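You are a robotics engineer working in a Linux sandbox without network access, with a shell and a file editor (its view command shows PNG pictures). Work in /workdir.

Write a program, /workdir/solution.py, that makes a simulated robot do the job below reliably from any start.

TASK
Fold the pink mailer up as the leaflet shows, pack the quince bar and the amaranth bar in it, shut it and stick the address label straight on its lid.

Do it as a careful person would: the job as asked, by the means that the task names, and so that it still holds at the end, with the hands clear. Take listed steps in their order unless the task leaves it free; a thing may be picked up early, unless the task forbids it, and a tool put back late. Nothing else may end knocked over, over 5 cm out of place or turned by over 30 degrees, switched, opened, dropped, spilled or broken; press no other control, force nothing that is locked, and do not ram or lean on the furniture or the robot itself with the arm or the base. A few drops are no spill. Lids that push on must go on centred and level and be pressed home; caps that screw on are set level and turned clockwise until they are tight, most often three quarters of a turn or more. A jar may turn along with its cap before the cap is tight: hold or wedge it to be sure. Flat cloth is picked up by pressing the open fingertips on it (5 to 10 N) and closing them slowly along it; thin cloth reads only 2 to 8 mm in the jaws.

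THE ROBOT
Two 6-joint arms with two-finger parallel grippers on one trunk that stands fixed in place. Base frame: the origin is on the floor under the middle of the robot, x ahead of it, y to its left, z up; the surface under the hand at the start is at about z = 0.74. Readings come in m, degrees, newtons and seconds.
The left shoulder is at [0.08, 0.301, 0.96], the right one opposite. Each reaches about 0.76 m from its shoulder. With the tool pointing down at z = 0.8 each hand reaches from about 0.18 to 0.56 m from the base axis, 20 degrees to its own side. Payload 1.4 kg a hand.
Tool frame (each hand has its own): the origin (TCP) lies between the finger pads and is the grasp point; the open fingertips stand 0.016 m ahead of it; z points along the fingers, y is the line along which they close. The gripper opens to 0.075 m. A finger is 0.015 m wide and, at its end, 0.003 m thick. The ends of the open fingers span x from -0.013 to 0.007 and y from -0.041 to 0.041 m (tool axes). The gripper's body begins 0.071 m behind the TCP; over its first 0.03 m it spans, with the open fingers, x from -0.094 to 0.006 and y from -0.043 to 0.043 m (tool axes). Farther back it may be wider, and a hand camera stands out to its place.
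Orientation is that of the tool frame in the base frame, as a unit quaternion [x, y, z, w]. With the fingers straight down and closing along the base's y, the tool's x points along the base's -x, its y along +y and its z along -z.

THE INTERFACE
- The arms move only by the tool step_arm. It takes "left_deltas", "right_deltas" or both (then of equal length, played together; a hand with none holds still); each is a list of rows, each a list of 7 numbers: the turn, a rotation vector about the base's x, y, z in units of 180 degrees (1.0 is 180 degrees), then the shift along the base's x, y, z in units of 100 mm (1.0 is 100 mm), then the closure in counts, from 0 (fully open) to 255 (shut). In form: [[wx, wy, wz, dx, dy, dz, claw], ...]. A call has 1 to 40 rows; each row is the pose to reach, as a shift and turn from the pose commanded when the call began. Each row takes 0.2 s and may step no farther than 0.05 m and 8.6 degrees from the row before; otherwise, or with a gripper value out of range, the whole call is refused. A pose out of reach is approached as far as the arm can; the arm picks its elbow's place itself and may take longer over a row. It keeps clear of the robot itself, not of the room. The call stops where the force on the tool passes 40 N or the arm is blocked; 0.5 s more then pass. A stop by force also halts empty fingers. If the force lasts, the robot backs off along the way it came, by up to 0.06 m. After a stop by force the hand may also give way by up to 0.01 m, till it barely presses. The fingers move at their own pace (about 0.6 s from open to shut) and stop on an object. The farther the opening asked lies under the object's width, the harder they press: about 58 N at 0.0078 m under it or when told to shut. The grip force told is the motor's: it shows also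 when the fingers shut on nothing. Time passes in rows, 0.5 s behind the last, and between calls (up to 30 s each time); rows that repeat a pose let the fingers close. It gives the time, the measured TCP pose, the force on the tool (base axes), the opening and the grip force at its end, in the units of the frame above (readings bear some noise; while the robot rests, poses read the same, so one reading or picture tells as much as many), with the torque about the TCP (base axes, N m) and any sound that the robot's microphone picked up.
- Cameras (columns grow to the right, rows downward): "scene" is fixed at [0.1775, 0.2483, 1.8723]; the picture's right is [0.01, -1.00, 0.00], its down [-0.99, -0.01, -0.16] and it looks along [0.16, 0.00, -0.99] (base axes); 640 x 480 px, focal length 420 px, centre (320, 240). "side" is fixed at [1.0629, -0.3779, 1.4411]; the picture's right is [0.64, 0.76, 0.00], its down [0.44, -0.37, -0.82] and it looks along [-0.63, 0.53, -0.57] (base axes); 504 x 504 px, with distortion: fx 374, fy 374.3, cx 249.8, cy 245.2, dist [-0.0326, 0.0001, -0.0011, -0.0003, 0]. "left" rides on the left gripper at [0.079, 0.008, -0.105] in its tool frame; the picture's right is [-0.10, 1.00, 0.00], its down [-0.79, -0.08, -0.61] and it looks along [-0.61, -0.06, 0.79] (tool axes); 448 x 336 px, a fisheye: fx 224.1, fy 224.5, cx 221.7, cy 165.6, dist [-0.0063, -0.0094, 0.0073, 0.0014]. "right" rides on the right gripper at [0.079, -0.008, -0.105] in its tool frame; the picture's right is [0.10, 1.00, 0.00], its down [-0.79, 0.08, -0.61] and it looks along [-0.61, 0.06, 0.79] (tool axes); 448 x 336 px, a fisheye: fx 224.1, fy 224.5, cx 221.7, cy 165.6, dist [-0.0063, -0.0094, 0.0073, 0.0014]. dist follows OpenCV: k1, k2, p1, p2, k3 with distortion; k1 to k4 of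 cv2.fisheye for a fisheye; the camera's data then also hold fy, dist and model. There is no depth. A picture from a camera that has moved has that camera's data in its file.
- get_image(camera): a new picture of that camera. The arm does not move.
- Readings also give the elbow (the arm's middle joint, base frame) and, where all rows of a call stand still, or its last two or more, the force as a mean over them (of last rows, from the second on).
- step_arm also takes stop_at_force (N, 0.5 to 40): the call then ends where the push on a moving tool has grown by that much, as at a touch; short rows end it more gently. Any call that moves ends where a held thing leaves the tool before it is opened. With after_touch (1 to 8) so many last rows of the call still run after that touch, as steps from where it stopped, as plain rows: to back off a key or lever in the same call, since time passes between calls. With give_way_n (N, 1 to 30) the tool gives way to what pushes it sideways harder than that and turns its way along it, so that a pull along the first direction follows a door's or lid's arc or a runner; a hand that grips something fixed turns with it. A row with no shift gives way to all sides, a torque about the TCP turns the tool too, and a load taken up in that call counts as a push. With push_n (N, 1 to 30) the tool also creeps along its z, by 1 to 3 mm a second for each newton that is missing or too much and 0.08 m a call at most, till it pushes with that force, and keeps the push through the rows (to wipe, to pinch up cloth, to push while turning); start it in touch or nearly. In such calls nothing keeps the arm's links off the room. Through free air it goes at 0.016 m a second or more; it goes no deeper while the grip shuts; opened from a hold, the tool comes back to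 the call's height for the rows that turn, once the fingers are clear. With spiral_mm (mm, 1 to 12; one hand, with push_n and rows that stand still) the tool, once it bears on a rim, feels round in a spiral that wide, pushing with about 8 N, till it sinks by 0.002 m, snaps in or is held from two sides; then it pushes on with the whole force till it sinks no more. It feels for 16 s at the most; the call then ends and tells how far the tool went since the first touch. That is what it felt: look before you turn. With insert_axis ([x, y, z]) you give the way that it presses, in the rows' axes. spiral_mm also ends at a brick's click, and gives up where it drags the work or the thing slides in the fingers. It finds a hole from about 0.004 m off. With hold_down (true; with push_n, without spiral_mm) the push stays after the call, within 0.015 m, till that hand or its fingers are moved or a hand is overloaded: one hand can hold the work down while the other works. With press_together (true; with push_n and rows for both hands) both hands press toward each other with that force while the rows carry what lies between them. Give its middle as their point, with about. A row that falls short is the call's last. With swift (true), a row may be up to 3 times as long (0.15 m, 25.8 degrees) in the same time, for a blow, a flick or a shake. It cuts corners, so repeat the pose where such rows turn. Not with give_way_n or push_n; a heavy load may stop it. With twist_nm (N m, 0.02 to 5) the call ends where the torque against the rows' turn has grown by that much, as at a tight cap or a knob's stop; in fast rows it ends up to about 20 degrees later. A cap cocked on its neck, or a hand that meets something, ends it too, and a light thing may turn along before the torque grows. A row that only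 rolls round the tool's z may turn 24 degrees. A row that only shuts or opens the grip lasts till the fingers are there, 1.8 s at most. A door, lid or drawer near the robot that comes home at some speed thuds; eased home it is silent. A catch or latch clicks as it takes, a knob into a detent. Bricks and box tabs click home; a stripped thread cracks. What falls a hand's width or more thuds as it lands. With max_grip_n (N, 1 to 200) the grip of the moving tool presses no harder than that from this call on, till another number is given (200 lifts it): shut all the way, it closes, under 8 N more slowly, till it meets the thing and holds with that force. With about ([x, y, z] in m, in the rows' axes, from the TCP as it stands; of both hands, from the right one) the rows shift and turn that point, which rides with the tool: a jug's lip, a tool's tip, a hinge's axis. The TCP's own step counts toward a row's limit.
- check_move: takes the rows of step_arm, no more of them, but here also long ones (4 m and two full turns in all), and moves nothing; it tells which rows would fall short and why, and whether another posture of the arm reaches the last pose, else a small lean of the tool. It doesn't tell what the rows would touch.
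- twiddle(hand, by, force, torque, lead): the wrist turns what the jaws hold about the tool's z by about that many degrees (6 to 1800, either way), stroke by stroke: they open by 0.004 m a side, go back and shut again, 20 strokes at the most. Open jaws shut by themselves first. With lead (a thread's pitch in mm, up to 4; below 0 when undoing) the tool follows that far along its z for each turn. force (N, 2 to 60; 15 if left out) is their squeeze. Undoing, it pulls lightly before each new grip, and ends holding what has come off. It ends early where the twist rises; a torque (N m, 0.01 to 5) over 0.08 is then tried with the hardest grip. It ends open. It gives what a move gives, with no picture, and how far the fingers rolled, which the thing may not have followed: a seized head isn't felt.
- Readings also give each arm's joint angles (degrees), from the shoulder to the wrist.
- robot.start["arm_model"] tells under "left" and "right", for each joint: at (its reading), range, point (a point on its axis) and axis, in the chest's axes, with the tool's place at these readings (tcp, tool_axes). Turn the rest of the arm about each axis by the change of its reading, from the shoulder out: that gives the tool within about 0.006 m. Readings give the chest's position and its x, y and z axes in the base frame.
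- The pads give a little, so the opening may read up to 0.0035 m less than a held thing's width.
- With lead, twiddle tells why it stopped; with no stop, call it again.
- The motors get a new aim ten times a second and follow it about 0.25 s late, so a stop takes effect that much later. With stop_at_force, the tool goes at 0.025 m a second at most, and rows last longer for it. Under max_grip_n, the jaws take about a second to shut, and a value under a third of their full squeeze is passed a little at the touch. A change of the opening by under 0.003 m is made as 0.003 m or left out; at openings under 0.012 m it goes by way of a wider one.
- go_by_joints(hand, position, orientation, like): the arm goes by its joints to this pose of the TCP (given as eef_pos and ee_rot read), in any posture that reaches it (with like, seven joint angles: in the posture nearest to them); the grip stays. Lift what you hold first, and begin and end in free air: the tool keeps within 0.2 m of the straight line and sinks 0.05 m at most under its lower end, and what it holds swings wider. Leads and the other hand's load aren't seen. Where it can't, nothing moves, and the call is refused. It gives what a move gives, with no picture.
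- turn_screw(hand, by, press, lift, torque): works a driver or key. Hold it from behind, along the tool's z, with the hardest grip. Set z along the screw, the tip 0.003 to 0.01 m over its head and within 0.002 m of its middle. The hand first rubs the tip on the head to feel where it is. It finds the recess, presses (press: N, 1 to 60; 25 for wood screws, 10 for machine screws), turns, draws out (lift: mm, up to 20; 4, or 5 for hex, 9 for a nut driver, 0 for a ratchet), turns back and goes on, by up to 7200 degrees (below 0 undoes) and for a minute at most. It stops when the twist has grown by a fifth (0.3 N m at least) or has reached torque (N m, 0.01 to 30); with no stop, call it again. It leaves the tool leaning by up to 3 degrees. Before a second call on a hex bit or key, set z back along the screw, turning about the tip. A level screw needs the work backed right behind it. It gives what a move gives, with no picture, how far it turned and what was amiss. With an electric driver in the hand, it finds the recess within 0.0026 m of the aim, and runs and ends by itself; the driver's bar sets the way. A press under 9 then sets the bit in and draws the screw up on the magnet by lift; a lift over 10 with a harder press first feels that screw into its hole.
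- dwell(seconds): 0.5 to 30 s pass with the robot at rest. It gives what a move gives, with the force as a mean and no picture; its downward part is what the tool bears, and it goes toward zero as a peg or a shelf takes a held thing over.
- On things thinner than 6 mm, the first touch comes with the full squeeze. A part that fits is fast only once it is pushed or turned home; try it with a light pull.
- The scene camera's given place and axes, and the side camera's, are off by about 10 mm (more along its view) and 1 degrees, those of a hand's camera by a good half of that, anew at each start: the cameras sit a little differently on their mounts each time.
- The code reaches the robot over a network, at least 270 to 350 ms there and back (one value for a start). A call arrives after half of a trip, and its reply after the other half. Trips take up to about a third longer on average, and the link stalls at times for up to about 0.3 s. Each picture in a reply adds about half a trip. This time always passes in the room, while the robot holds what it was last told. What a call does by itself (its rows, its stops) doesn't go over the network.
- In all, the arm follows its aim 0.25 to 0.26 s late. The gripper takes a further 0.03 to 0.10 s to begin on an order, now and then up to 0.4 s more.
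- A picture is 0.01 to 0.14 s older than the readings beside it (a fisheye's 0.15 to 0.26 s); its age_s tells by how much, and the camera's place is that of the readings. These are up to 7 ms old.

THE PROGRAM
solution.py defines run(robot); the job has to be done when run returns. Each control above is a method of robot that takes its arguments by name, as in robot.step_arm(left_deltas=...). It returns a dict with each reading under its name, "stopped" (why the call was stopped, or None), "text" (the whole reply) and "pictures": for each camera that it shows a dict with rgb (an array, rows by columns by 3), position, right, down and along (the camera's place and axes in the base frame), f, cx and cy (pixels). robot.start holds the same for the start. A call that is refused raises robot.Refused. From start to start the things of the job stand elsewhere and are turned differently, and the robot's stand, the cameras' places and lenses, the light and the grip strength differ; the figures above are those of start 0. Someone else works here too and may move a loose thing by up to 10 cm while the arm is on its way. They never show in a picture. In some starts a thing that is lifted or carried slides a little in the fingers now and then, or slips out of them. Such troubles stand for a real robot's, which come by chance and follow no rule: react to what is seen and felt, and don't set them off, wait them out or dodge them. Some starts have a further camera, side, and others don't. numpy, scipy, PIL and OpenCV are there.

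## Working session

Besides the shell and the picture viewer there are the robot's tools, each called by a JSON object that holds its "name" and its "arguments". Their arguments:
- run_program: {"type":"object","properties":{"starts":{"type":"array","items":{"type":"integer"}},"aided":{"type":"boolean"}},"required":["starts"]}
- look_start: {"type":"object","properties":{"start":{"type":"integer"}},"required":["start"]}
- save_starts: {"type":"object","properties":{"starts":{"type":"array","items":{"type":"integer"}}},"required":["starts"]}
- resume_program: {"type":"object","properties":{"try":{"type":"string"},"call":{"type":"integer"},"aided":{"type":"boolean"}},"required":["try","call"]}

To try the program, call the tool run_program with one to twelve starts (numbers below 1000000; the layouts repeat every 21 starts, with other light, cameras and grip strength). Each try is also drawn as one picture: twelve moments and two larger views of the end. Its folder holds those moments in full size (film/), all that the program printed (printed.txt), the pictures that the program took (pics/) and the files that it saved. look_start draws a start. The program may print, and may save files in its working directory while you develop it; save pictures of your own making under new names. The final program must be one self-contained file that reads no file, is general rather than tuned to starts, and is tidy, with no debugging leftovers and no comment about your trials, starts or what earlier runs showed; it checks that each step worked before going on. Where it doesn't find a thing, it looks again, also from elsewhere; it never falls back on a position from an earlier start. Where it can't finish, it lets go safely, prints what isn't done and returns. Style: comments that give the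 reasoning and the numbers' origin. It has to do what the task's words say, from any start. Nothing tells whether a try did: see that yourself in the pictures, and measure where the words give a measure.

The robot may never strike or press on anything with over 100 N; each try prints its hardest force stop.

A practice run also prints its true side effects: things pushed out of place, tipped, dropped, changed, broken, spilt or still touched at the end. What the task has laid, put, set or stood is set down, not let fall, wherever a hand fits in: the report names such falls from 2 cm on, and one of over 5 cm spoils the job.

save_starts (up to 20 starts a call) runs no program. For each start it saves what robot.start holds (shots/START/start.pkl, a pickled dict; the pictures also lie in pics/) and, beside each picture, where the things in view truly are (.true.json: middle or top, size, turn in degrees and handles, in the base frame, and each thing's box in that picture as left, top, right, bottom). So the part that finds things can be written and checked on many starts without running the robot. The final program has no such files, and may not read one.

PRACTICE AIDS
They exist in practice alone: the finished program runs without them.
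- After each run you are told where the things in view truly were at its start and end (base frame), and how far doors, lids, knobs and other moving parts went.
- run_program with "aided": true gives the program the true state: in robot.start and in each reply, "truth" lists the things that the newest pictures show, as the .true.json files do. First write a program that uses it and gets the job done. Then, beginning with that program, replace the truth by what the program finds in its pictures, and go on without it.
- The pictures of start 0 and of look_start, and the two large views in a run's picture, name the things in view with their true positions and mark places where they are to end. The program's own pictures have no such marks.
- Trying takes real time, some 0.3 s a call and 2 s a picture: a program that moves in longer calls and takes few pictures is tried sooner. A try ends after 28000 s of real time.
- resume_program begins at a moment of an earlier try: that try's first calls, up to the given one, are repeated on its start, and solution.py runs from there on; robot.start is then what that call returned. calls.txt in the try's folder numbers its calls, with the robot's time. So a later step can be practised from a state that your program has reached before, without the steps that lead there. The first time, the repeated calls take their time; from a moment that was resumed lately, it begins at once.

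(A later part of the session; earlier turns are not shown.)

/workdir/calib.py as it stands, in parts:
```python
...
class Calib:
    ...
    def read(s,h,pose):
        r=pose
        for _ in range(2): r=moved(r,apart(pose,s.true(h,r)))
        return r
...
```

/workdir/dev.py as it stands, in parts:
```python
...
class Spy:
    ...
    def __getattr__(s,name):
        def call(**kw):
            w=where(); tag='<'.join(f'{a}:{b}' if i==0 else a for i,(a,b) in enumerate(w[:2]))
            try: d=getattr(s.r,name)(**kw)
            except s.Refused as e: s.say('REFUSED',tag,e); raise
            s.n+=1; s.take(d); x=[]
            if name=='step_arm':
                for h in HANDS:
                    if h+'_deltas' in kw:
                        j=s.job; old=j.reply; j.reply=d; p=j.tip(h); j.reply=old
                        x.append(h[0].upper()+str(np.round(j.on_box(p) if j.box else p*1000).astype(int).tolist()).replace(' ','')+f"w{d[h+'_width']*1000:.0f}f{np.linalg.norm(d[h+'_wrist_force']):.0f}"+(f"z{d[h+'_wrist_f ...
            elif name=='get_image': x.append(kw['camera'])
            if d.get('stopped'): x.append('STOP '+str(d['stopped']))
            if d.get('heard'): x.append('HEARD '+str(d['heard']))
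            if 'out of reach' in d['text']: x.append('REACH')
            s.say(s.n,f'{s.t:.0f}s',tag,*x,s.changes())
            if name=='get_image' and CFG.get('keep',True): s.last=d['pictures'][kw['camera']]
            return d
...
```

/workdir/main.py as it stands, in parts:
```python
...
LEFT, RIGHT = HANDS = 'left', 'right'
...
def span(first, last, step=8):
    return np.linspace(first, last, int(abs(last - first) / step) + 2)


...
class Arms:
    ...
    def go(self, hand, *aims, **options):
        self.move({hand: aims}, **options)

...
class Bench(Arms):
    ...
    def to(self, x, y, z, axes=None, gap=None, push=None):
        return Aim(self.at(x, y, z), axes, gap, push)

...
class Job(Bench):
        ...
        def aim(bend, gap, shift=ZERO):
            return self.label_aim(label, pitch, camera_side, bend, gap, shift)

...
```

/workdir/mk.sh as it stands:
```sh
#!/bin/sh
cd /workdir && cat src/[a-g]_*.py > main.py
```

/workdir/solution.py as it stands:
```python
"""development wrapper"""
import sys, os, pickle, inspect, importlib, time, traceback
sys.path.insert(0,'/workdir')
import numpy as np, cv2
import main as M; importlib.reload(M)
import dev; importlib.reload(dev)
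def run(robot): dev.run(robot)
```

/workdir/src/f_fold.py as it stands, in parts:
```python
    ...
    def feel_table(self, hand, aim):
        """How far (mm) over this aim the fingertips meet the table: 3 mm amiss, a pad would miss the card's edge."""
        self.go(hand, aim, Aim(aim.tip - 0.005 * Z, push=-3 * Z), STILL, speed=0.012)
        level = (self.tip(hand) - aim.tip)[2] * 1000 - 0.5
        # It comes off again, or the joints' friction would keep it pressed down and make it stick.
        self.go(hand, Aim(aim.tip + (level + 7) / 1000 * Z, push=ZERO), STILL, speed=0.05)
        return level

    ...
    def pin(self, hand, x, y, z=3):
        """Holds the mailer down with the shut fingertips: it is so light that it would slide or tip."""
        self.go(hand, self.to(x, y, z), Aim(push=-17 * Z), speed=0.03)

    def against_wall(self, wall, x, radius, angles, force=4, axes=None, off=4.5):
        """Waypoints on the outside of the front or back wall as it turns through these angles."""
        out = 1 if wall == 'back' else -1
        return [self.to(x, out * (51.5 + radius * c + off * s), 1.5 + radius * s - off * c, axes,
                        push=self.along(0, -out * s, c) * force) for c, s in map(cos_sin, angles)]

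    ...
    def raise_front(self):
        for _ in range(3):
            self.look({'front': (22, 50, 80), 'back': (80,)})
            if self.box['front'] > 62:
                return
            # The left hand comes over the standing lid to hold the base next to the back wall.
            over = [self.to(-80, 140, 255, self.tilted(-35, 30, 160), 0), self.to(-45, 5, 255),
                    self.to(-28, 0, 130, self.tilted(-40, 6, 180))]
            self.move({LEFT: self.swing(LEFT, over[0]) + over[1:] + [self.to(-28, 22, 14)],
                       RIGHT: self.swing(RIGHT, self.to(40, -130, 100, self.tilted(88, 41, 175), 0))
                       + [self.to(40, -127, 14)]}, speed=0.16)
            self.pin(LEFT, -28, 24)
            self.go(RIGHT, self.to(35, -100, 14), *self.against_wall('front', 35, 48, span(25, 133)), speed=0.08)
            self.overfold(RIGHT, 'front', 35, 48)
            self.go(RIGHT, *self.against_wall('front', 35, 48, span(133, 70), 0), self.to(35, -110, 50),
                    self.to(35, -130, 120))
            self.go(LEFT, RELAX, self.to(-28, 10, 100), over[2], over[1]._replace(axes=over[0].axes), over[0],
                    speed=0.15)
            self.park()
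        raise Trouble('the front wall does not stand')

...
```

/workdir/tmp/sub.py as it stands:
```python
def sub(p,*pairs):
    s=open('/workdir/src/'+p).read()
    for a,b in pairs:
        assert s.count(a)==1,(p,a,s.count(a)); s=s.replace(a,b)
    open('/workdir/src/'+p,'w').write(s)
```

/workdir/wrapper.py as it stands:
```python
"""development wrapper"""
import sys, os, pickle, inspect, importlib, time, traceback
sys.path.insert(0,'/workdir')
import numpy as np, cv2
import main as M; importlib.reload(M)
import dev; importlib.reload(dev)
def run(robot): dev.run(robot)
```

View /workdir/tmp/m.png

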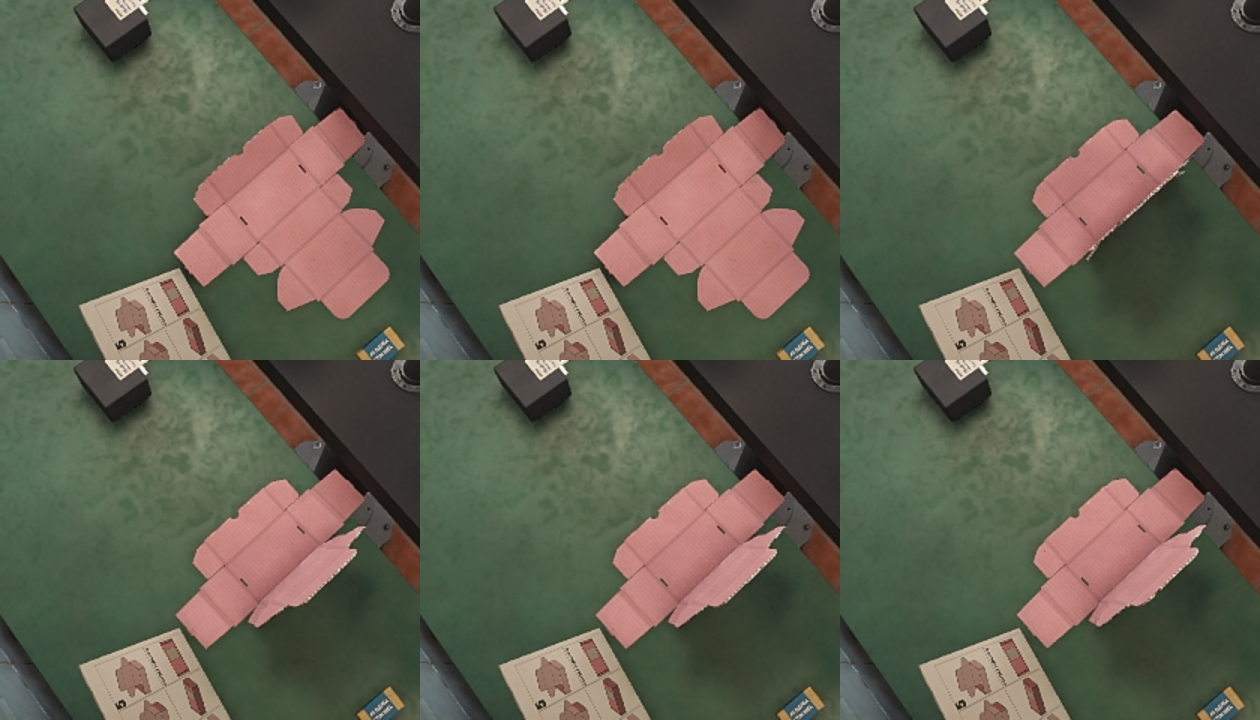

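{"name": "run_program", "arguments": {"starts": [154], "aided": true}}

```text
start 154: the program ran to its end; ended at 439 s after 171 calls; force stops 1, the hardest at 40 N; side effects: none; picture: runs/136_start154/film.png
truly, at the start (base frame, m): pink mailer middle [0.411, -0.051, 0.741], turned 112.0 degrees; quince bar middle [0.322, 0.277, 0.75], turned -74.0 degrees; pink mailer inside top [0.407, -0.052, 0.743], turned 112.0 degrees; amaranth bar middle [0.496, 0.159, 0.749], turned 127.0 degrees; address label middle [0.377, -0.406, 0.815], turned -90.0 degrees; pink mailer right inner wall middle [0.337, 0.131, 0.741], turned to -0.0 degrees (shut 90.0, open 0.0); pink mailer right wall top middle [0.351, 0.097, 0.741], turned to -0.0 degrees (shut 90.0, open 0.0); pink mailer right outer wall middle [0.365, 0.063, 0.741], turned to -0.0 degrees (shut 90.0, open 0.0); pink mailer right front ear middle [0.448, 0.081, 0.741], turned to -0.0 degrees (shut 90.0, open 0.0); pink mailer back wall middle [0.331, -0.083, 0.741], turned to -0.0 degrees (shut 90.0, open 0.0); pink mailer lid middle [0.254, -0.115, 0.741], turned to -0.0 degrees (shut 90.0, open 0.0); pink mailer left lid wing middle [0.293, -0.209, 0.741], turned to 0.0 degrees (shut 90.0, open 0.0); pink mailer left back ear middle [0.373, -0.182, 0.741], turned to 0.0 degrees (shut 90.0, open 0.0); pink mailer right back ear middle [0.292, 0.017, 0.741], turned to 0.0 degrees (shut 90.0, open 0.0); pink mailer tuck flap middle [0.18, -0.145, 0.741], turned to -0.0 degrees (shut 90.0, open 0.0); pink mailer right lid wing middle [0.216, -0.02, 0.741], turned to 0.0 degrees (shut 90.0, open 0.0)
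truly, at the end (base frame, m): pink mailer middle [0.398, 0.055, 0.741], turned 4.0 degrees; quince bar middle [0.549, 0.467, 0.75], turned 0.0 degrees; pink mailer inside top [0.397, 0.059, 0.743], turned 4.0 degrees; amaranth bar middle [0.421, 0.467, 0.749], turned 180.0 degrees; address label middle [0.377, -0.406, 0.815], turned -90.0 degrees; label feeder middle [0.42, -0.406, 0.777], turned -90.0 degrees; pink mailer tuck flap middle [0.386, 0.238, 0.889], turned to 0.6 degrees (shut 90.0, open 0.0); pink mailer left lid wing middle [0.287, 0.178, 0.829], turned to 0.2 degrees (shut 90.0, open 0.0); pink mailer lid middle [0.389, 0.185, 0.829], turned to 0.9 degrees (shut 90.0, open 0.0)
truly, parts that move: pink mailer right inner wall turns from 90 (shut) to 0 (open) degrees: -0 at the start, -0 to 0.1 on the way, 0.1 at the end; pink mailer right wall top turns from 90 (shut) to 0 (open) degrees: -0 at the start, -0 to 0.5 on the way, 0.1 at the end; pink mailer right outer wall turns from 90 (shut) to 0 (open) degrees: -0 at the start, -0.1 to 2.3 on the way, 0.6 at the end; pink mailer right front ear turns from 90 (shut) to 0 (open) degrees: -0 at the start, -0 to 0.3 on the way, 0.3 at the end; pink mailer back wall turns from 90 (shut) to 0 (open) degrees: -0 at the start, -0 to 65.3 on the way, 50.8 at the end; pink mailer lid turns from 90 (shut) to 0 (open) degrees: -0 at the start, -0.3 to 1.2 on the way, 0.9 at the end; pink mailer left lid wing turns from 90 (shut) to 0 (open) degrees: 0 at the start, 0 to 0.2 on the way, 0.2 at the end; pink mailer left back ear turns from 90 (shut) to 0 (open) degrees: 0 at the start, -0.5 to 0.3 on the way, -0.5 at the end
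Trouble while trying to raise the back wall: stopped in row 12 (right hand): the force on the tool passed its limit at 40 N (the readings are from after the stop); the commanded pose is now the measured one
Not done: raise the back wall; raise the front wall; fold the ears; fold the left side wall; fold the right side wall; pack the quince bar; pack the amaranth bar; fold the right wing; fold the left wing; shut the lid; stick the label on; check that the lid has stayed shut
```

```bash
cd /workdir; awk '/== start the folds/,0' runs/136_start154/dev.log | cut -c1-190
```

```text
== start the folds (call 143)
144 346s from_above:928<look scene 
   look {'x': 389, 'y': 84, 'yaw': 2, 'base': 1, 'front': -1, 'back': 1} true (398, 85, 2) {'base': None, 'front': 0, 'back': 0}
145 355s start_folds:1342 L[-24,77,14]w0f2 R[-27,-100,13]w60f6 
146 357s feel_table:1251<start_folds R[-30,-101,2]w60f9 
147 359s feel_table:1254<start_folds R[-30,-101,8]w60f2 
   level right -3.8
148 361s start_folds:1346 L[-29,77,2]w0f26 R[-32,-104,1]w60f13 
149 364s start_folds:1349 L[-27,75,4]w0f22 R[-31,-84,4]w61f7 
150 368s start_folds:1353 R[-33,-34,126]w60f12 box=(397,98,2,'tilt42') back=42 front=9 LO=4
151 371s start_folds:1356 
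152 373s start_folds:1357 L[-28,77,3]w0f21 R[-31,-56,134]w60f5 box=(397,85,2,'tilt12') back=12 front=0
153 377s start_folds:1358 R[32,-107,8]w0f14 box=(398,86,3,'tilt9') back=9 front=-3
154 381s start_folds:1360 L[45,13,86]w0f5 box=(395,100,3,'tilt14') back=14 LO=1
155 386s pin:1263<start_folds L[40,12,1]w0f19 box=(395,99,3) front=24
156 388s start_folds:1362 R[29,-87,38]w0f8 front=40
157 391s start_folds:1363 R[31,-135,110]w0f5 front=17
158 395s start_folds:1365 L[10,150,158]w0f2 box=(394,101,3,'tilt14')
159 399s park:813<start_folds L[-169,471,211]w0f2 R[-206,-624,211]w0f1 
160 399s from_above:928<look scene 
   look {'x': 385, 'y': 98, 'yaw': 3, 'base': 14, 'front': 16, 'back': 13} true (394, 101, 3, 'tilt14') {'base': None, 'front': 17, 'back': 14}
== raise the back wall (call 160)
161 399s from_above:928<look scene 
   look {'x': 385, 'y': 98, 'yaw': 3, 'base': 14, 'front': 16, 'back': 13} true (394, 101, 3, 'tilt14') {'base': None, 'front': 17, 'back': 14}
162 410s raise_back:1375 L[1,302,30]w0f3 R[-40,-36,14]w0f5 box=(395,100,4,'tilt2')
163 413s pin:1263<raise_back R[-46,-36,-2]w0f21 box=(395,100,4)
164 417s raise_back:1380 L[1,78,50]w0f5 box=(395,100,4,'tilt1') back=61
165 421s raise_back:1385 L[0,42,43]w0f4 STOP stopped in row 12 (right hand): the force on the tool passed its limit at 40 N (the readings are from after the stop); the commanded pose is now 
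   TROUBLE stopped in row 12 (right hand): the force on the tool passed its limit at 40 N (the readings are from after the stop); the commanded pose is now the measured one [] 778
   BACK OFF
166 422s back_off:1015 L[0,42,44]w12f3 R[-43,-30,8]w12f3 box=(399,56,4)
167 427s back_off:1024 L[2,144,147]w12f3 back=51
168 433s back_off:1024 R[-54,-166,137]w12f2 
169 437s park:813<back_off L[-153,455,213]w12f1 R[-221,-635,203]w12f5 
170 438s settle:819<back_off 
171 439s settle:819<back_off 
```

```bash
cd /workdir; for d in runs/12[189]_start* runs/136*; do echo "$(basename $d) $(grep -h 'calibrated' $d/dev.log | tail -1 | cut -c15-70) | $(grep -h 'level right' $d/dev.log | head -1| cut -c15-) | $(grep -h 'pin:.*raise_back' $d/dev.log | head -1 | cut -d' ' -f4) $(grep -h 'pin:.*raise_front' $d/dev.log | head -1 | cut -d' ' -f4) $(grep -h 'pin:.*start_folds' $d/dev.log | head -1 | cut -d' ' -f4) $(grep -h -A3 '== raise the front' $d/dev.log | grep -o "{'front': [0-9-]*" | tail -1) $(grep -h -A4 '== raise the front' $d/dev.log | grep raise_front | grep -o 'R\[.*\]')"; done; grep calibrated runs/136*/dev.log; cat runs/136_start154/pics/160_scene.json 2>/dev/null | head -c 600; ls runs/136_start154/pics | tail -4
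```

```text
121_start31 [382.9, 76.2, -0.8] true (380, 74, -1) views 28 |  -0.8 | R[-42,-33,2]w0f20 L[-30,25,2]w0f23 L[42,13,0]w0f21 {'front': 21 R[38,-129,16]
121_start33 [382.7, 86.1, 3.6] true (378, 85, 4) views 28 |  -2.6 | R[-44,-36,-2]w0f16 L[-30,23,2]w0f26 L[43,13,1]w0f24 {'front': 23 R[40,-128,14]
121_start35 [381.4, 84.7, 2.4] true (380, 87, 3) views 28 |  -0.9 | R[-41,-35,0]w0f20 L[-30,25,2]w0f22 L[41,13,0]w0f23 {'front': 21 R[41,-127,15]
121_start40 [376.9, 77.7, -3.3] true (376, 77, -4) views 28 |  -0.5 | R[-43,-36,0]w0f17 L[-29,25,2]w0f21 L[41,14,0]w0f25 {'front': 22 R[41,-127,14]
128_start101 [418.9, 85.5, 3.3] true (421, 90, 4) views 28 |  -2.8 | R[-45,-35,-1]w0f20 L[-30,23,1]w0f24 L[43,13,1]w0f23 {'front': 22 R[40,-126,13]
128_start102 [379.3, 76.8, -2.9] true (378, 75, -3) views 28 |  -0.6 | R[-43,-36,1]w0f22 L[-32,26,2]w0f24 L[41,13,0]w0f23 {'front': 21 R[43,-129,17]
128_start108 [380.3, 77.2, -2.1] true (376, 71, -3) views 28 |  -1.7 | R[-42,-38,-1]w0f19 L[-30,25,2]w0f24 L[41,13,0]w0f23 {'front': 22 R[40,-129,15]
128_start115 [383.2, 77.0, -1.3] true (384, 76, -1) views 28 |  -1.0 | R[-42,-35,0]w0f20 L[-30,23,1]w0f22 L[43,11,0]w0f21 {'front': 17 R[39,-127,16]
128_start117 [386.6, 83.2, 2.2] true (381, 86, 2) views 28 |  -1.1 | R[-43,-36,0]w0f19 L[-29,24,2]w0f23 L[43,11,1]w0f21 {'front': 16 R[40,-128,15]
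128_start120 [381.2, 81.4, -0.4] true (389, 79, 0) views 28 |  -1.3 | R[-47,-36,0]w0f20 L[-31,25,2]w0f25 L[42,13,1]w0f24 {'front': 23 R[40,-128,15]
129_start106 [377.5, 77.5, -2.7] true (391, 79, -2) views 28 |  -1.0 | R[-46,-36,1]w0f16 L[-31,25,2]w0f25 L[41,13,0]w0f25 {'front': 23 R[40,-128,16]
129_start107 [378.9, 77.2, -1.9] true (378, 80, -2) views 28 |  -1.0 | R[-43,-36,1]w0f20 L[-30,24,1]w0f21 L[42,13,-1]w0f21 {'front': 22 R[41,-128,14]
129_start109 [384.3, 82.5, 0.8] true (379, 82, 1) views 28 |  -2.6 | R[-42,-35,-1]w0f18 L[-31,25,2]w0f25 L[41,14,2]w0f24 {'front': 23 R[41,-128,16]
129_start110 [384.3, 83.6, 3.4] true (388, 84, 4) views 28 |  -0.5 | R[-43,-35,2]w0f20 L[-30,25,2]w0f24 L[41,13,1]w0f23 {'front': 22 R[40,-129,15]
129_start111 [370.5, 77.5, -3.5] true (373, 77, -4) views 28 |  -0.5 | R[-37,-32,2]w0f21 L[-39,23,0]w0f28 L[34,9,-2]w0f24 {'front': 15 R[49,-127,17]
129_start138 [384.1, 84.1, 2.1] true (380, 83, 2) views 28 |  -0.6 | R[-44,-35,1]w0f22 L[-30,24,2]w0f25 L[42,11,1]w0f24 {'front': 16 R[39,-128,14]
136_start154 [388.6, 83.5, 2.0] true (398, 85, 2) views 28 |  -3.8 | R[-46,-36,-2]w0f21  L[40,12,1]w0f19  
   calibrated [401.2, -52.4, 112.1] true (411, -51, 112) views 11
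   calibrated [388.6, 83.5, 2.0] true (398, 85, 2) views 28
188_scene.json
188_scene.png
189_scene.json
189_scene.png
```

```bash
cd /workdir; sed -n 178,192p runs/135_start154/calls.txt | tr '\n' ';'; echo '{"try":"136_start154","call":160,"step":"raise the front","until":"raise the front","tries":1,"box":{"back":80,"base":0}}' > cfg.json
```

```text
178 458.7 s step_arm;179 462.9 s step_arm;180 463.3 s get_image;181 464.4 s get_image;182 473.5 s step_arm;183 476.0 s step_arm;184 480.5 s step_arm;185 481.8 s step_arm;186 489.7 s dwell;187 494.1 s step_arm;188 499.6 s step_arm;189 504.0 s step_arm;190 504.4 s get_image;191 513.6 s step_arm;192 516.1 s step_arm;
```

{"name": "resume_program", "arguments": {"try": "135_start154", "call": 180, "aided": true}}

```text
start 154: the program ran to its end; ended at 589 s after 32 calls; force stops 0; side effects: none; picture: runs/137_start154/film.png
truly, at the start (base frame, m): pink mailer middle [0.411, -0.051, 0.741], turned 112.0 degrees; quince bar middle [0.322, 0.277, 0.75], turned -74.0 degrees; pink mailer inside top [0.407, -0.052, 0.743], turned 112.0 degrees; amaranth bar middle [0.496, 0.159, 0.749], turned 127.0 degrees; address label middle [0.377, -0.406, 0.815], turned -90.0 degrees; pink mailer right inner wall middle [0.337, 0.131, 0.741], turned to -0.0 degrees (shut 90.0, open 0.0); pink mailer right wall top middle [0.351, 0.097, 0.741], turned to -0.0 degrees (shut 90.0, open 0.0); pink mailer right outer wall middle [0.365, 0.063, 0.741], turned to -0.0 degrees (shut 90.0, open 0.0); pink mailer right front ear middle [0.448, 0.081, 0.741], turned to -0.0 degrees (shut 90.0, open 0.0); pink mailer back wall middle [0.331, -0.083, 0.741], turned to -0.0 degrees (shut 90.0, open 0.0);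 pink mailer lid middle [0.254, -0.115, 0.741], turned to -0.0 degrees (shut 90.0, open 0.0); pink mailer left lid wing middle [0.293, -0.209, 0.741], turned to 0.0 degrees (shut 90.0, open 0.0); pink mailer left back ear middle [0.373, -0.182, 0.741], turned to 0.0 degrees (shut 90.0, open 0.0); pink mailer right back ear middle [0.292, 0.017, 0.741], turned to 0.0 degrees (shut 90.0, open 0.0); pink mailer tuck flap middle [0.18, -0.145, 0.741], turned to -0.0 degrees (shut 90.0, open 0.0); pink mailer right lid wing middle [0.216, -0.02, 0.741], turned to 0.0 degrees (shut 90.0, open 0.0)
truly, at the end (base frame, m): pink mailer middle [0.391, 0.107, 0.741], turned 7.0 degrees; quince bar middle [0.55, 0.466, 0.75], turned 0.0 degrees; pink mailer inside top [0.39, 0.111, 0.743], turned 7.0 degrees; amaranth bar middle [0.422, 0.467, 0.749], turned 180.0 degrees; address label middle [0.377, -0.406, 0.815], turned -90.0 degrees; label feeder middle [0.42, -0.406, 0.777], turned -90.0 degrees; pink mailer tuck flap middle [0.377, 0.21, 0.932], turned to 0.7 degrees (shut 90.0, open 0.0); pink mailer left lid wing middle [0.279, 0.176, 0.855], turned to 0.3 degrees (shut 90.0, open 0.0); pink mailer lid middle [0.38, 0.189, 0.855], turned to -0.5 degrees (shut 90.0, open 0.0); pink mailer left back ear middle [0.276, 0.158, 0.771], turned to -14.0 degrees (shut 90.0, open 0.0); pink mailer right lid wing middle [0.481, 0.202, 0.855], turned to 0.2 degrees (shut 90.0, open 0.0)
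truly, parts that move: pink mailer right inner wall turns from 90 (shut) to 0 (open) degrees: -0 at the start, -0 to 0.1 on the way, 0.1 at the end; pink mailer right wall top turns from 90 (shut) to 0 (open) degrees: -0 at the start, -0 to 0.5 on the way, 0.1 at the end; pink mailer right outer wall turns from 90 (shut) to 0 (open) degrees: -0 at the start, -0.1 to 2.3 on the way, 0.4 at the end; pink mailer right front ear turns from 90 (shut) to 0 (open) degrees: -0 at the start, -0 to 0.3 on the way, 0.2 at the end; pink mailer back wall turns from 90 (shut) to 0 (open) degrees: -0 at the start, -0.1 to 147.6 on the way, 74.8 at the end; pink mailer lid turns from 90 (shut) to 0 (open) degrees: -0 at the start, -5.2 to 0.5 on the way, -0.5 at the end; pink mailer left lid wing turns from 90 (shut) to 0 (open) degrees: 0 at the start, 0 to 0.3 on the way, 0.3 at the end; pink mailer left back ear turns from 90 (shut) to 0 (open) degrees: 0 at the start, -29.5 to 0.3 on the way, -14 at the end
Trouble while trying to raise the front wall: the front wall does not stand
Not done: raise the front wall; fold the ears; fold the left side wall; fold the right side wall; pack the quince bar; pack the amaranth bar; fold the right wing; fold the left wing; shut the lid; stick the label on; check that the lid has stayed shut
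```

```bash
cd /workdir; head -14 runs/137_start154/dev.log | cut -c1-190
```

```text
== raise the front wall (call 160)
161 463s from_above:928<look scene box=(391,101,4) quince=(550,466,750,0) amaranth=(422,467,749,180) label=(377,-406,815,-90) tuck=1 LBE=-14
   look {'x': 382, 'y': 100, 'yaw': 3, 'front': 7, 'back': 87} true (391, 101, 4) {'front': None, 'back': None}
162 473s raise_front:1405 L[-30,20,13]w0f1 R[40,-126,15]w0f1 back=78 front=16 RBE=-14
163 476s pin:1263<raise_front L[-32,24,2]w0f24 back=74
164 480s raise_front:1409 R[33,-19,38]w0f9 box=(391,107,7) front=12
165 482s overfold:1274<raise_front R[30,-15,19]w0f7 
166 490s overfold:1279<raise_front 
167 494s raise_front:1411 R[36,-129,119]w0f6 
168 499s raise_front:1413 L[-78,140,257]w0f3 
169 504s park:813<raise_front L[-153,457,211]w0f2 R[-215,-632,210]w0f1 
170 504s from_above:928<look scene 
   look {'x': 382, 'y': 105, 'yaw': 7, 'front': 12, 'back': 75} true (391, 107, 7) {'front': 12, 'back': 75}
171 513s raise_front:1405 L[-27,22,14]w0f1 R[41,-126,16]w0f2 
```

```bash
cd /workdir/tmp; python3 - <<'E'
from sub import sub
sub('f_fold.py',
("""                       + [self.to(40, -127, 14)]}, speed=0.16)
            self.pin(LEFT, -28, 24)
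            self.go(RIGHT, self.to(35, -100, 14), *self.against_wall('front', 35, 48, span(25, 133)), speed=0.08)
""","""                       + [self.to(40, -131, 12)]}, speed=0.16)
            self.pin(LEFT, -28, 24)
            # The wall's edge may be only 12 mm up, so the finger skims the table till it is under it.
            skim = 5 + self.feel_table(RIGHT, self.to(40, -131, 2))
            self.go(RIGHT, self.to(39, -125, skim), self.to(37, -107, skim), *self.against_wall('front', 35, 53, [25]),
                    speed=0.04)
            self.go(RIGHT, *self.against_wall('front', 35, 48, span(36, 133)), speed=0.08)
"""))
E
cd ..; ./mk.sh; python3 - <<'E'
s=open('/workdir/dev.py').read()
if 'other hand force' not in s:
    s=s.replace("            elif name=='get_image': x.append(kw['camera'])","""                    elif s.job.aim[h].push.any(): x.append(f"({h[0]}f{np.linalg.norm(d[h+'_wrist_force']):.0f})") # other hand force
            elif name=='get_image': x.append(kw['camera'])""")
    open('/workdir/dev.py','w').write(s)
E
echo '{"try":"136_start154","call":160,"step":"raise the front","until":"raise the front","tries":1,"box":{"back":75,"base":0}}' > cfg.json
```

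```text
(no output)
```

{"name": "resume_program", "arguments": {"try": "135_start154", "call": 198, "aided": true}}

```text
start 154: the program ran to its end; ended at 592 s after 14 calls; force stops 0; side effects: none; picture: runs/138_start154/film.png
truly, at the start (base frame, m): pink mailer middle [0.411, -0.051, 0.741], turned 112.0 degrees; quince bar middle [0.322, 0.277, 0.75], turned -74.0 degrees; pink mailer inside top [0.407, -0.052, 0.743], turned 112.0 degrees; amaranth bar middle [0.496, 0.159, 0.749], turned 127.0 degrees; address label middle [0.377, -0.406, 0.815], turned -90.0 degrees; pink mailer right inner wall middle [0.337, 0.131, 0.741], turned to -0.0 degrees (shut 90.0, open 0.0); pink mailer right wall top middle [0.351, 0.097, 0.741], turned to -0.0 degrees (shut 90.0, open 0.0); pink mailer right outer wall middle [0.365, 0.063, 0.741], turned to -0.0 degrees (shut 90.0, open 0.0); pink mailer right front ear middle [0.448, 0.081, 0.741], turned to -0.0 degrees (shut 90.0, open 0.0); pink mailer back wall middle [0.331, -0.083, 0.741], turned to -0.0 degrees (shut 90.0, open 0.0); pink mailer lid middle [0.254, -0.115, 0.741], turned to -0.0 degrees (shut 90.0, open 0.0); pink mailer left lid wing middle [0.293, -0.209, 0.741], turned to 0.0 degrees (shut 90.0, open 0.0); pink mailer left back ear middle [0.373, -0.182, 0.741], turned to 0.0 degrees (shut 90.0, open 0.0); pink mailer right back ear middle [0.292, 0.017, 0.741], turned to 0.0 degrees (shut 90.0, open 0.0); pink mailer tuck flap middle [0.18, -0.145, 0.741], turned to -0.0 degrees (shut 90.0, open 0.0); pink mailer right lid wing middle [0.216, -0.02, 0.741], turned to 0.0 degrees (shut 90.0, open 0.0)
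truly, at the end (base frame, m): pink mailer middle [0.39, 0.103, 0.741], turned 5.0 degrees; quince bar middle [0.55, 0.466, 0.75], turned 0.0 degrees; pink mailer inside top [0.39, 0.107, 0.743], turned 5.0 degrees; amaranth bar middle [0.422, 0.467, 0.749], turned 180.0 degrees; address label middle [0.377, -0.406, 0.815], turned -90.0 degrees; label feeder middle [0.42, -0.406, 0.777], turned -90.0 degrees; pink mailer tuck flap middle [0.381, 0.207, 0.932], turned to 0.7 degrees (shut 90.0, open 0.0); pink mailer left lid wing middle [0.282, 0.177, 0.855], turned to 0.3 degrees (shut 90.0, open 0.0); pink mailer lid middle [0.383, 0.186, 0.855], turned to -0.5 degrees (shut 90.0, open 0.0); pink mailer left back ear middle [0.278, 0.159, 0.771], turned to -14.0 degrees (shut 90.0, open 0.0)
truly, parts that move: pink mailer right inner wall turns from 90 (shut) to 0 (open) degrees: -0 at the start, -0 to -0 on the way, -0 at the end; pink mailer right wall top turns from 90 (shut) to 0 (open) degrees: -0 at the start, -0 to 0.1 on the way, 0.1 at the end; pink mailer right outer wall turns from 90 (shut) to 0 (open) degrees: -0 at the start, -0 to 0.2 on the way, 0 at the end; pink mailer right front ear turns from 90 (shut) to 0 (open) degrees: -0 at the start, -20.8 to 0.3 on the way, -8.6 at the end; pink mailer back wall turns from 90 (shut) to 0 (open) degrees: -0 at the start, -0 to 78.1 on the way, 74.6 at the end; pink mailer lid turns from 90 (shut) to 0 (open) degrees: -0 at the start, -0.5 to -0 on the way, -0.5 at the end; pink mailer left lid wing turns from 90 (shut) to 0 (open) degrees: 0 at the start, 0 to 0.3 on the way, 0.3 at the end; pink mailer left back ear turns from 90 (shut) to 0 (open) degrees: 0 at the start, -14 to 0 on the way, -14 at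 the end
Not done: fold the ears; fold the left side wall; fold the right side wall; pack the quince bar; pack the amaranth bar; fold the right wing; fold the left wing; shut the lid; stick the label on; check that the lid has stayed shut
```

```bash
cd /workdir; head -24 runs/138_start154/dev.log | cut -c1-190; echo '{"try":"136_start154","call":160,"step":"raise the back","until":"raise the front","tries":3}' > cfg.json
```

```text
== raise the front wall (call 160)
161 544s from_above:928<look scene box=(391,102,5) quince=(550,466,750,0) amaranth=(422,467,749,180) label=(377,-406,815,-90) tuck=1 LBE=-14
   look {'x': 382, 'y': 100, 'yaw': 5, 'front': 13, 'back': 75} true (391, 102, 5) {'front': None, 'back': None}
162 553s raise_front:1405 L[-29,22,17]w0f1 R[42,-132,11]w0f3 back=75 front=12 RBE=-14
163 556s pin:1263<raise_front L[-33,26,2]w0f24 
164 559s feel_table:1251<raise_front (lf23) R[38,-132,-4]w0f6 
165 560s feel_table:1254<raise_front (lf22) R[39,-130,2]w0f6 
   level right -6.9
166 562s raise_front:1411 (lf23) R[37,-100,23]w0f7 front=34
167 566s raise_front:1413 (lf23) R[34,-21,39]w0f10 front=124
168 567s overfold:1274<raise_front (lf23) R[33,-12,29]w0f10 front=139 RFE=-6 LFE=-6
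169 569s overfold:1274<raise_front (lf23) R[32,-9,25]w0f14 front=143 RFE=-17 LFE=-17
170 577s overfold:1279<raise_front RFE=-21 LFE=-21
171 581s raise_front:1415 (lf24) R[34,-128,118]w0f6 front=85 RFE=-9 LFE=-9
172 587s raise_front:1417 L[-81,140,258]w0f4 
173 591s park:813<raise_front L[-143,461,214]w0f3 R[-230,-628,210]w0f3 
174 591s from_above:928<look scene 
   look {'x': 381, 'y': 101, 'yaw': 5, 'front': 85, 'back': 75} true (390, 103, 5) {'front': 85, 'back': 75}
```

{"name": "resume_program", "arguments": {"try": "136_start154", "call": 171, "aided": true}}

```text
start 154: the program ran to its end; ended at 529 s after 26 calls; force stops 1, the hardest at 40 N; side effects: none; picture: runs/139_start154/film.png
truly, at the start (base frame, m): pink mailer middle [0.411, -0.051, 0.741], turned 112.0 degrees; quince bar middle [0.322, 0.277, 0.75], turned -74.0 degrees; pink mailer inside top [0.407, -0.052, 0.743], turned 112.0 degrees; amaranth bar middle [0.496, 0.159, 0.749], turned 127.0 degrees; address label middle [0.377, -0.406, 0.815], turned -90.0 degrees; pink mailer right inner wall middle [0.337, 0.131, 0.741], turned to -0.0 degrees (shut 90.0, open 0.0); pink mailer right wall top middle [0.351, 0.097, 0.741], turned to -0.0 degrees (shut 90.0, open 0.0); pink mailer right outer wall middle [0.365, 0.063, 0.741], turned to -0.0 degrees (shut 90.0, open 0.0); pink mailer right front ear middle [0.448, 0.081, 0.741], turned to -0.0 degrees (shut 90.0, open 0.0); pink mailer back wall middle [0.331, -0.083, 0.741], turned to -0.0 degrees (shut 90.0, open 0.0); pink mailer lid middle [0.254, -0.115, 0.741], turned to -0.0 degrees (shut 90.0, open 0.0); pink mailer left lid wing middle [0.293, -0.209, 0.741], turned to 0.0 degrees (shut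 90.0, open 0.0); pink mailer left back ear middle [0.373, -0.182, 0.741], turned to 0.0 degrees (shut 90.0, open 0.0); pink mailer right back ear middle [0.292, 0.017, 0.741], turned to 0.0 degrees (shut 90.0, open 0.0); pink mailer tuck flap middle [0.18, -0.145, 0.741], turned to -0.0 degrees (shut 90.0, open 0.0); pink mailer right lid wing middle [0.216, -0.02, 0.741], turned to 0.0 degrees (shut 90.0, open 0.0)
truly, at the end (base frame, m): pink mailer middle [0.397, 0.055, 0.741], turned 4.0 degrees; quince bar middle [0.549, 0.467, 0.75], turned 0.0 degrees; pink mailer inside top [0.397, 0.059, 0.743], turned 4.0 degrees; amaranth bar middle [0.421, 0.467, 0.749], turned 180.0 degrees; address label middle [0.377, -0.406, 0.815], turned -90.0 degrees; label feeder middle [0.42, -0.406, 0.777], turned -90.0 degrees; pink mailer tuck flap middle [0.39, 0.157, 0.933], turned to 0.5 degrees (shut 90.0, open 0.0); pink mailer left lid wing middle [0.29, 0.13, 0.855], turned to 0.2 degrees (shut 90.0, open 0.0)
truly, parts that move: pink mailer right inner wall turns from 90 (shut) to 0 (open) degrees: -0 at the start, -0 to 0.1 on the way, 0.1 at the end; pink mailer right wall top turns from 90 (shut) to 0 (open) degrees: -0 at the start, -0 to 0.5 on the way, 0 at the end; pink mailer right outer wall turns from 90 (shut) to 0 (open) degrees: -0 at the start, -0.1 to 2.3 on the way, 0 at the end; pink mailer right front ear turns from 90 (shut) to 0 (open) degrees: -0 at the start, -17.7 to 0.3 on the way, -6.1 at the end; pink mailer back wall turns from 90 (shut) to 0 (open) degrees: -0 at the start, -0 to 147.1 on the way, 75.3 at the end; pink mailer lid turns from 90 (shut) to 0 (open) degrees: -0 at the start, -4.8 to 1.2 on the way, -0.6 at the end; pink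 mailer left lid wing turns from 90 (shut) to 0 (open) degrees: 0 at the start, 0 to 0.2 on the way, 0.2 at the end; pink mailer left back ear turns from 90 (shut) to 0 (open) degrees: 0 at the start, -27.9 to 0.3 on the way, -13.2 at the end
Not done: fold the ears; fold the left side wall; fold the right side wall; pack the quince bar; pack the amaranth bar; fold the right wing; fold the left wing; shut the lid; stick the label on; check that the lid has stayed shut
```

```bash
cd /workdir; head -44 runs/139_start154/dev.log | cut -c1-190
```

```text
== raise the back wall (call 160)
161 439s from_above:928<look scene box=(398,55,4) quince=(549,467,750,0) amaranth=(421,467,749,180) label=(377,-406,815,-90) tuck=1 lid=1
   look {'x': 389, 'y': 54, 'yaw': 4, 'base': 1, 'front': 15, 'back': 49} true (398, 55, 4) {'base': None, 'front': None, 'back': None}
162 448s raise_back:1375 L[0,299,28]w0f2 R[-39,-36,14]w0f3 front=16 back=47
163 451s pin:1263<raise_back R[-45,-36,-2]w0f16 
164 455s raise_back:1380 L[0,76,54]w0f3 (rf16) back=66
165 459s raise_back:1385 L[0,18,41]w0f6 (rf16) back=132
166 460s overfold:1274<raise_back L[-2,10,33]w0f15 (rf16) back=143 LBE=-14 RBE=-14
167 462s overfold:1274<raise_back L[-2,9,30]w0f16 (rf15) lid=-4 back=146 LBE=-26 RBE=-26
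168 469s overfold:1279<raise_back 
169 474s raise_back:1390 L[10,160,79]w0f5 (rf16) lid=-1 back=86 LBE=-13 RBE=-13
170 477s raise_back:1392 L[-20,228,150]w0f1 R[-20,-130,118]w0f4 
171 481s park:813<raise_back L[-156,503,213]w0f2 R[-223,-588,209]w0f3 
172 481s from_above:928<look scene 
   look {'x': 388, 'y': 51, 'yaw': 4, 'base': -2, 'front': 24, 'back': 82} true (397, 55, 4) {'base': None, 'front': 16, 'back': 86}
== raise the front wall (call 172)
173 481s from_above:928<look scene 
   look {'x': 389, 'y': 52, 'yaw': 4, 'front': 25, 'back': 85} true (397, 55, 4) {'front': 16, 'back': 86}
174 491s raise_front:1405 L[-29,23,16]w0f2 R[39,-132,16]w0f3 back=79
175 494s pin:1263<raise_front L[-33,26,2]w0f25 back=76
176 496s feel_table:1251<raise_front (lf24) R[38,-133,-5]w0f2 
177 498s feel_table:1254<raise_front (lf24) R[40,-133,2]w0f3 
   level right -7.1
178 500s raise_front:1411 (lf24) R[37,-99,23]w0f4 front=35
179 504s raise_front:1413 (lf24) R[33,-23,37]w0f9 front=123
180 505s overfold:1274<raise_front (lf25) R[33,-13,28]w0f10 front=138 LFE=-5 RFE=-5
181 506s overfold:1274<raise_front (lf24) R[32,-11,24]w0f14 front=142 LFE=-14 RFE=-14
182 514s overfold:1279<raise_front LFE=-18 RFE=-18
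183 519s raise_front:1415 (lf25) R[32,-128,117]w0f2 front=84 LFE=-6 RFE=-6
184 524s raise_front:1417 L[-79,138,255]w0f4 
185 528s park:813<raise_front L[-156,506,211]w0f2 R[-224,-585,208]w0f4 
186 528s from_above:928<look scene 
   look {'x': 388, 'y': 53, 'yaw': 4, 'front': 85, 'back': 75} true (397, 55, 4) {'front': 84, 'back': 75}
```

```bash
cd /workdir; echo '{}' > cfg.json; cp wrapper.py solution.py
```

```text
(no output)
```

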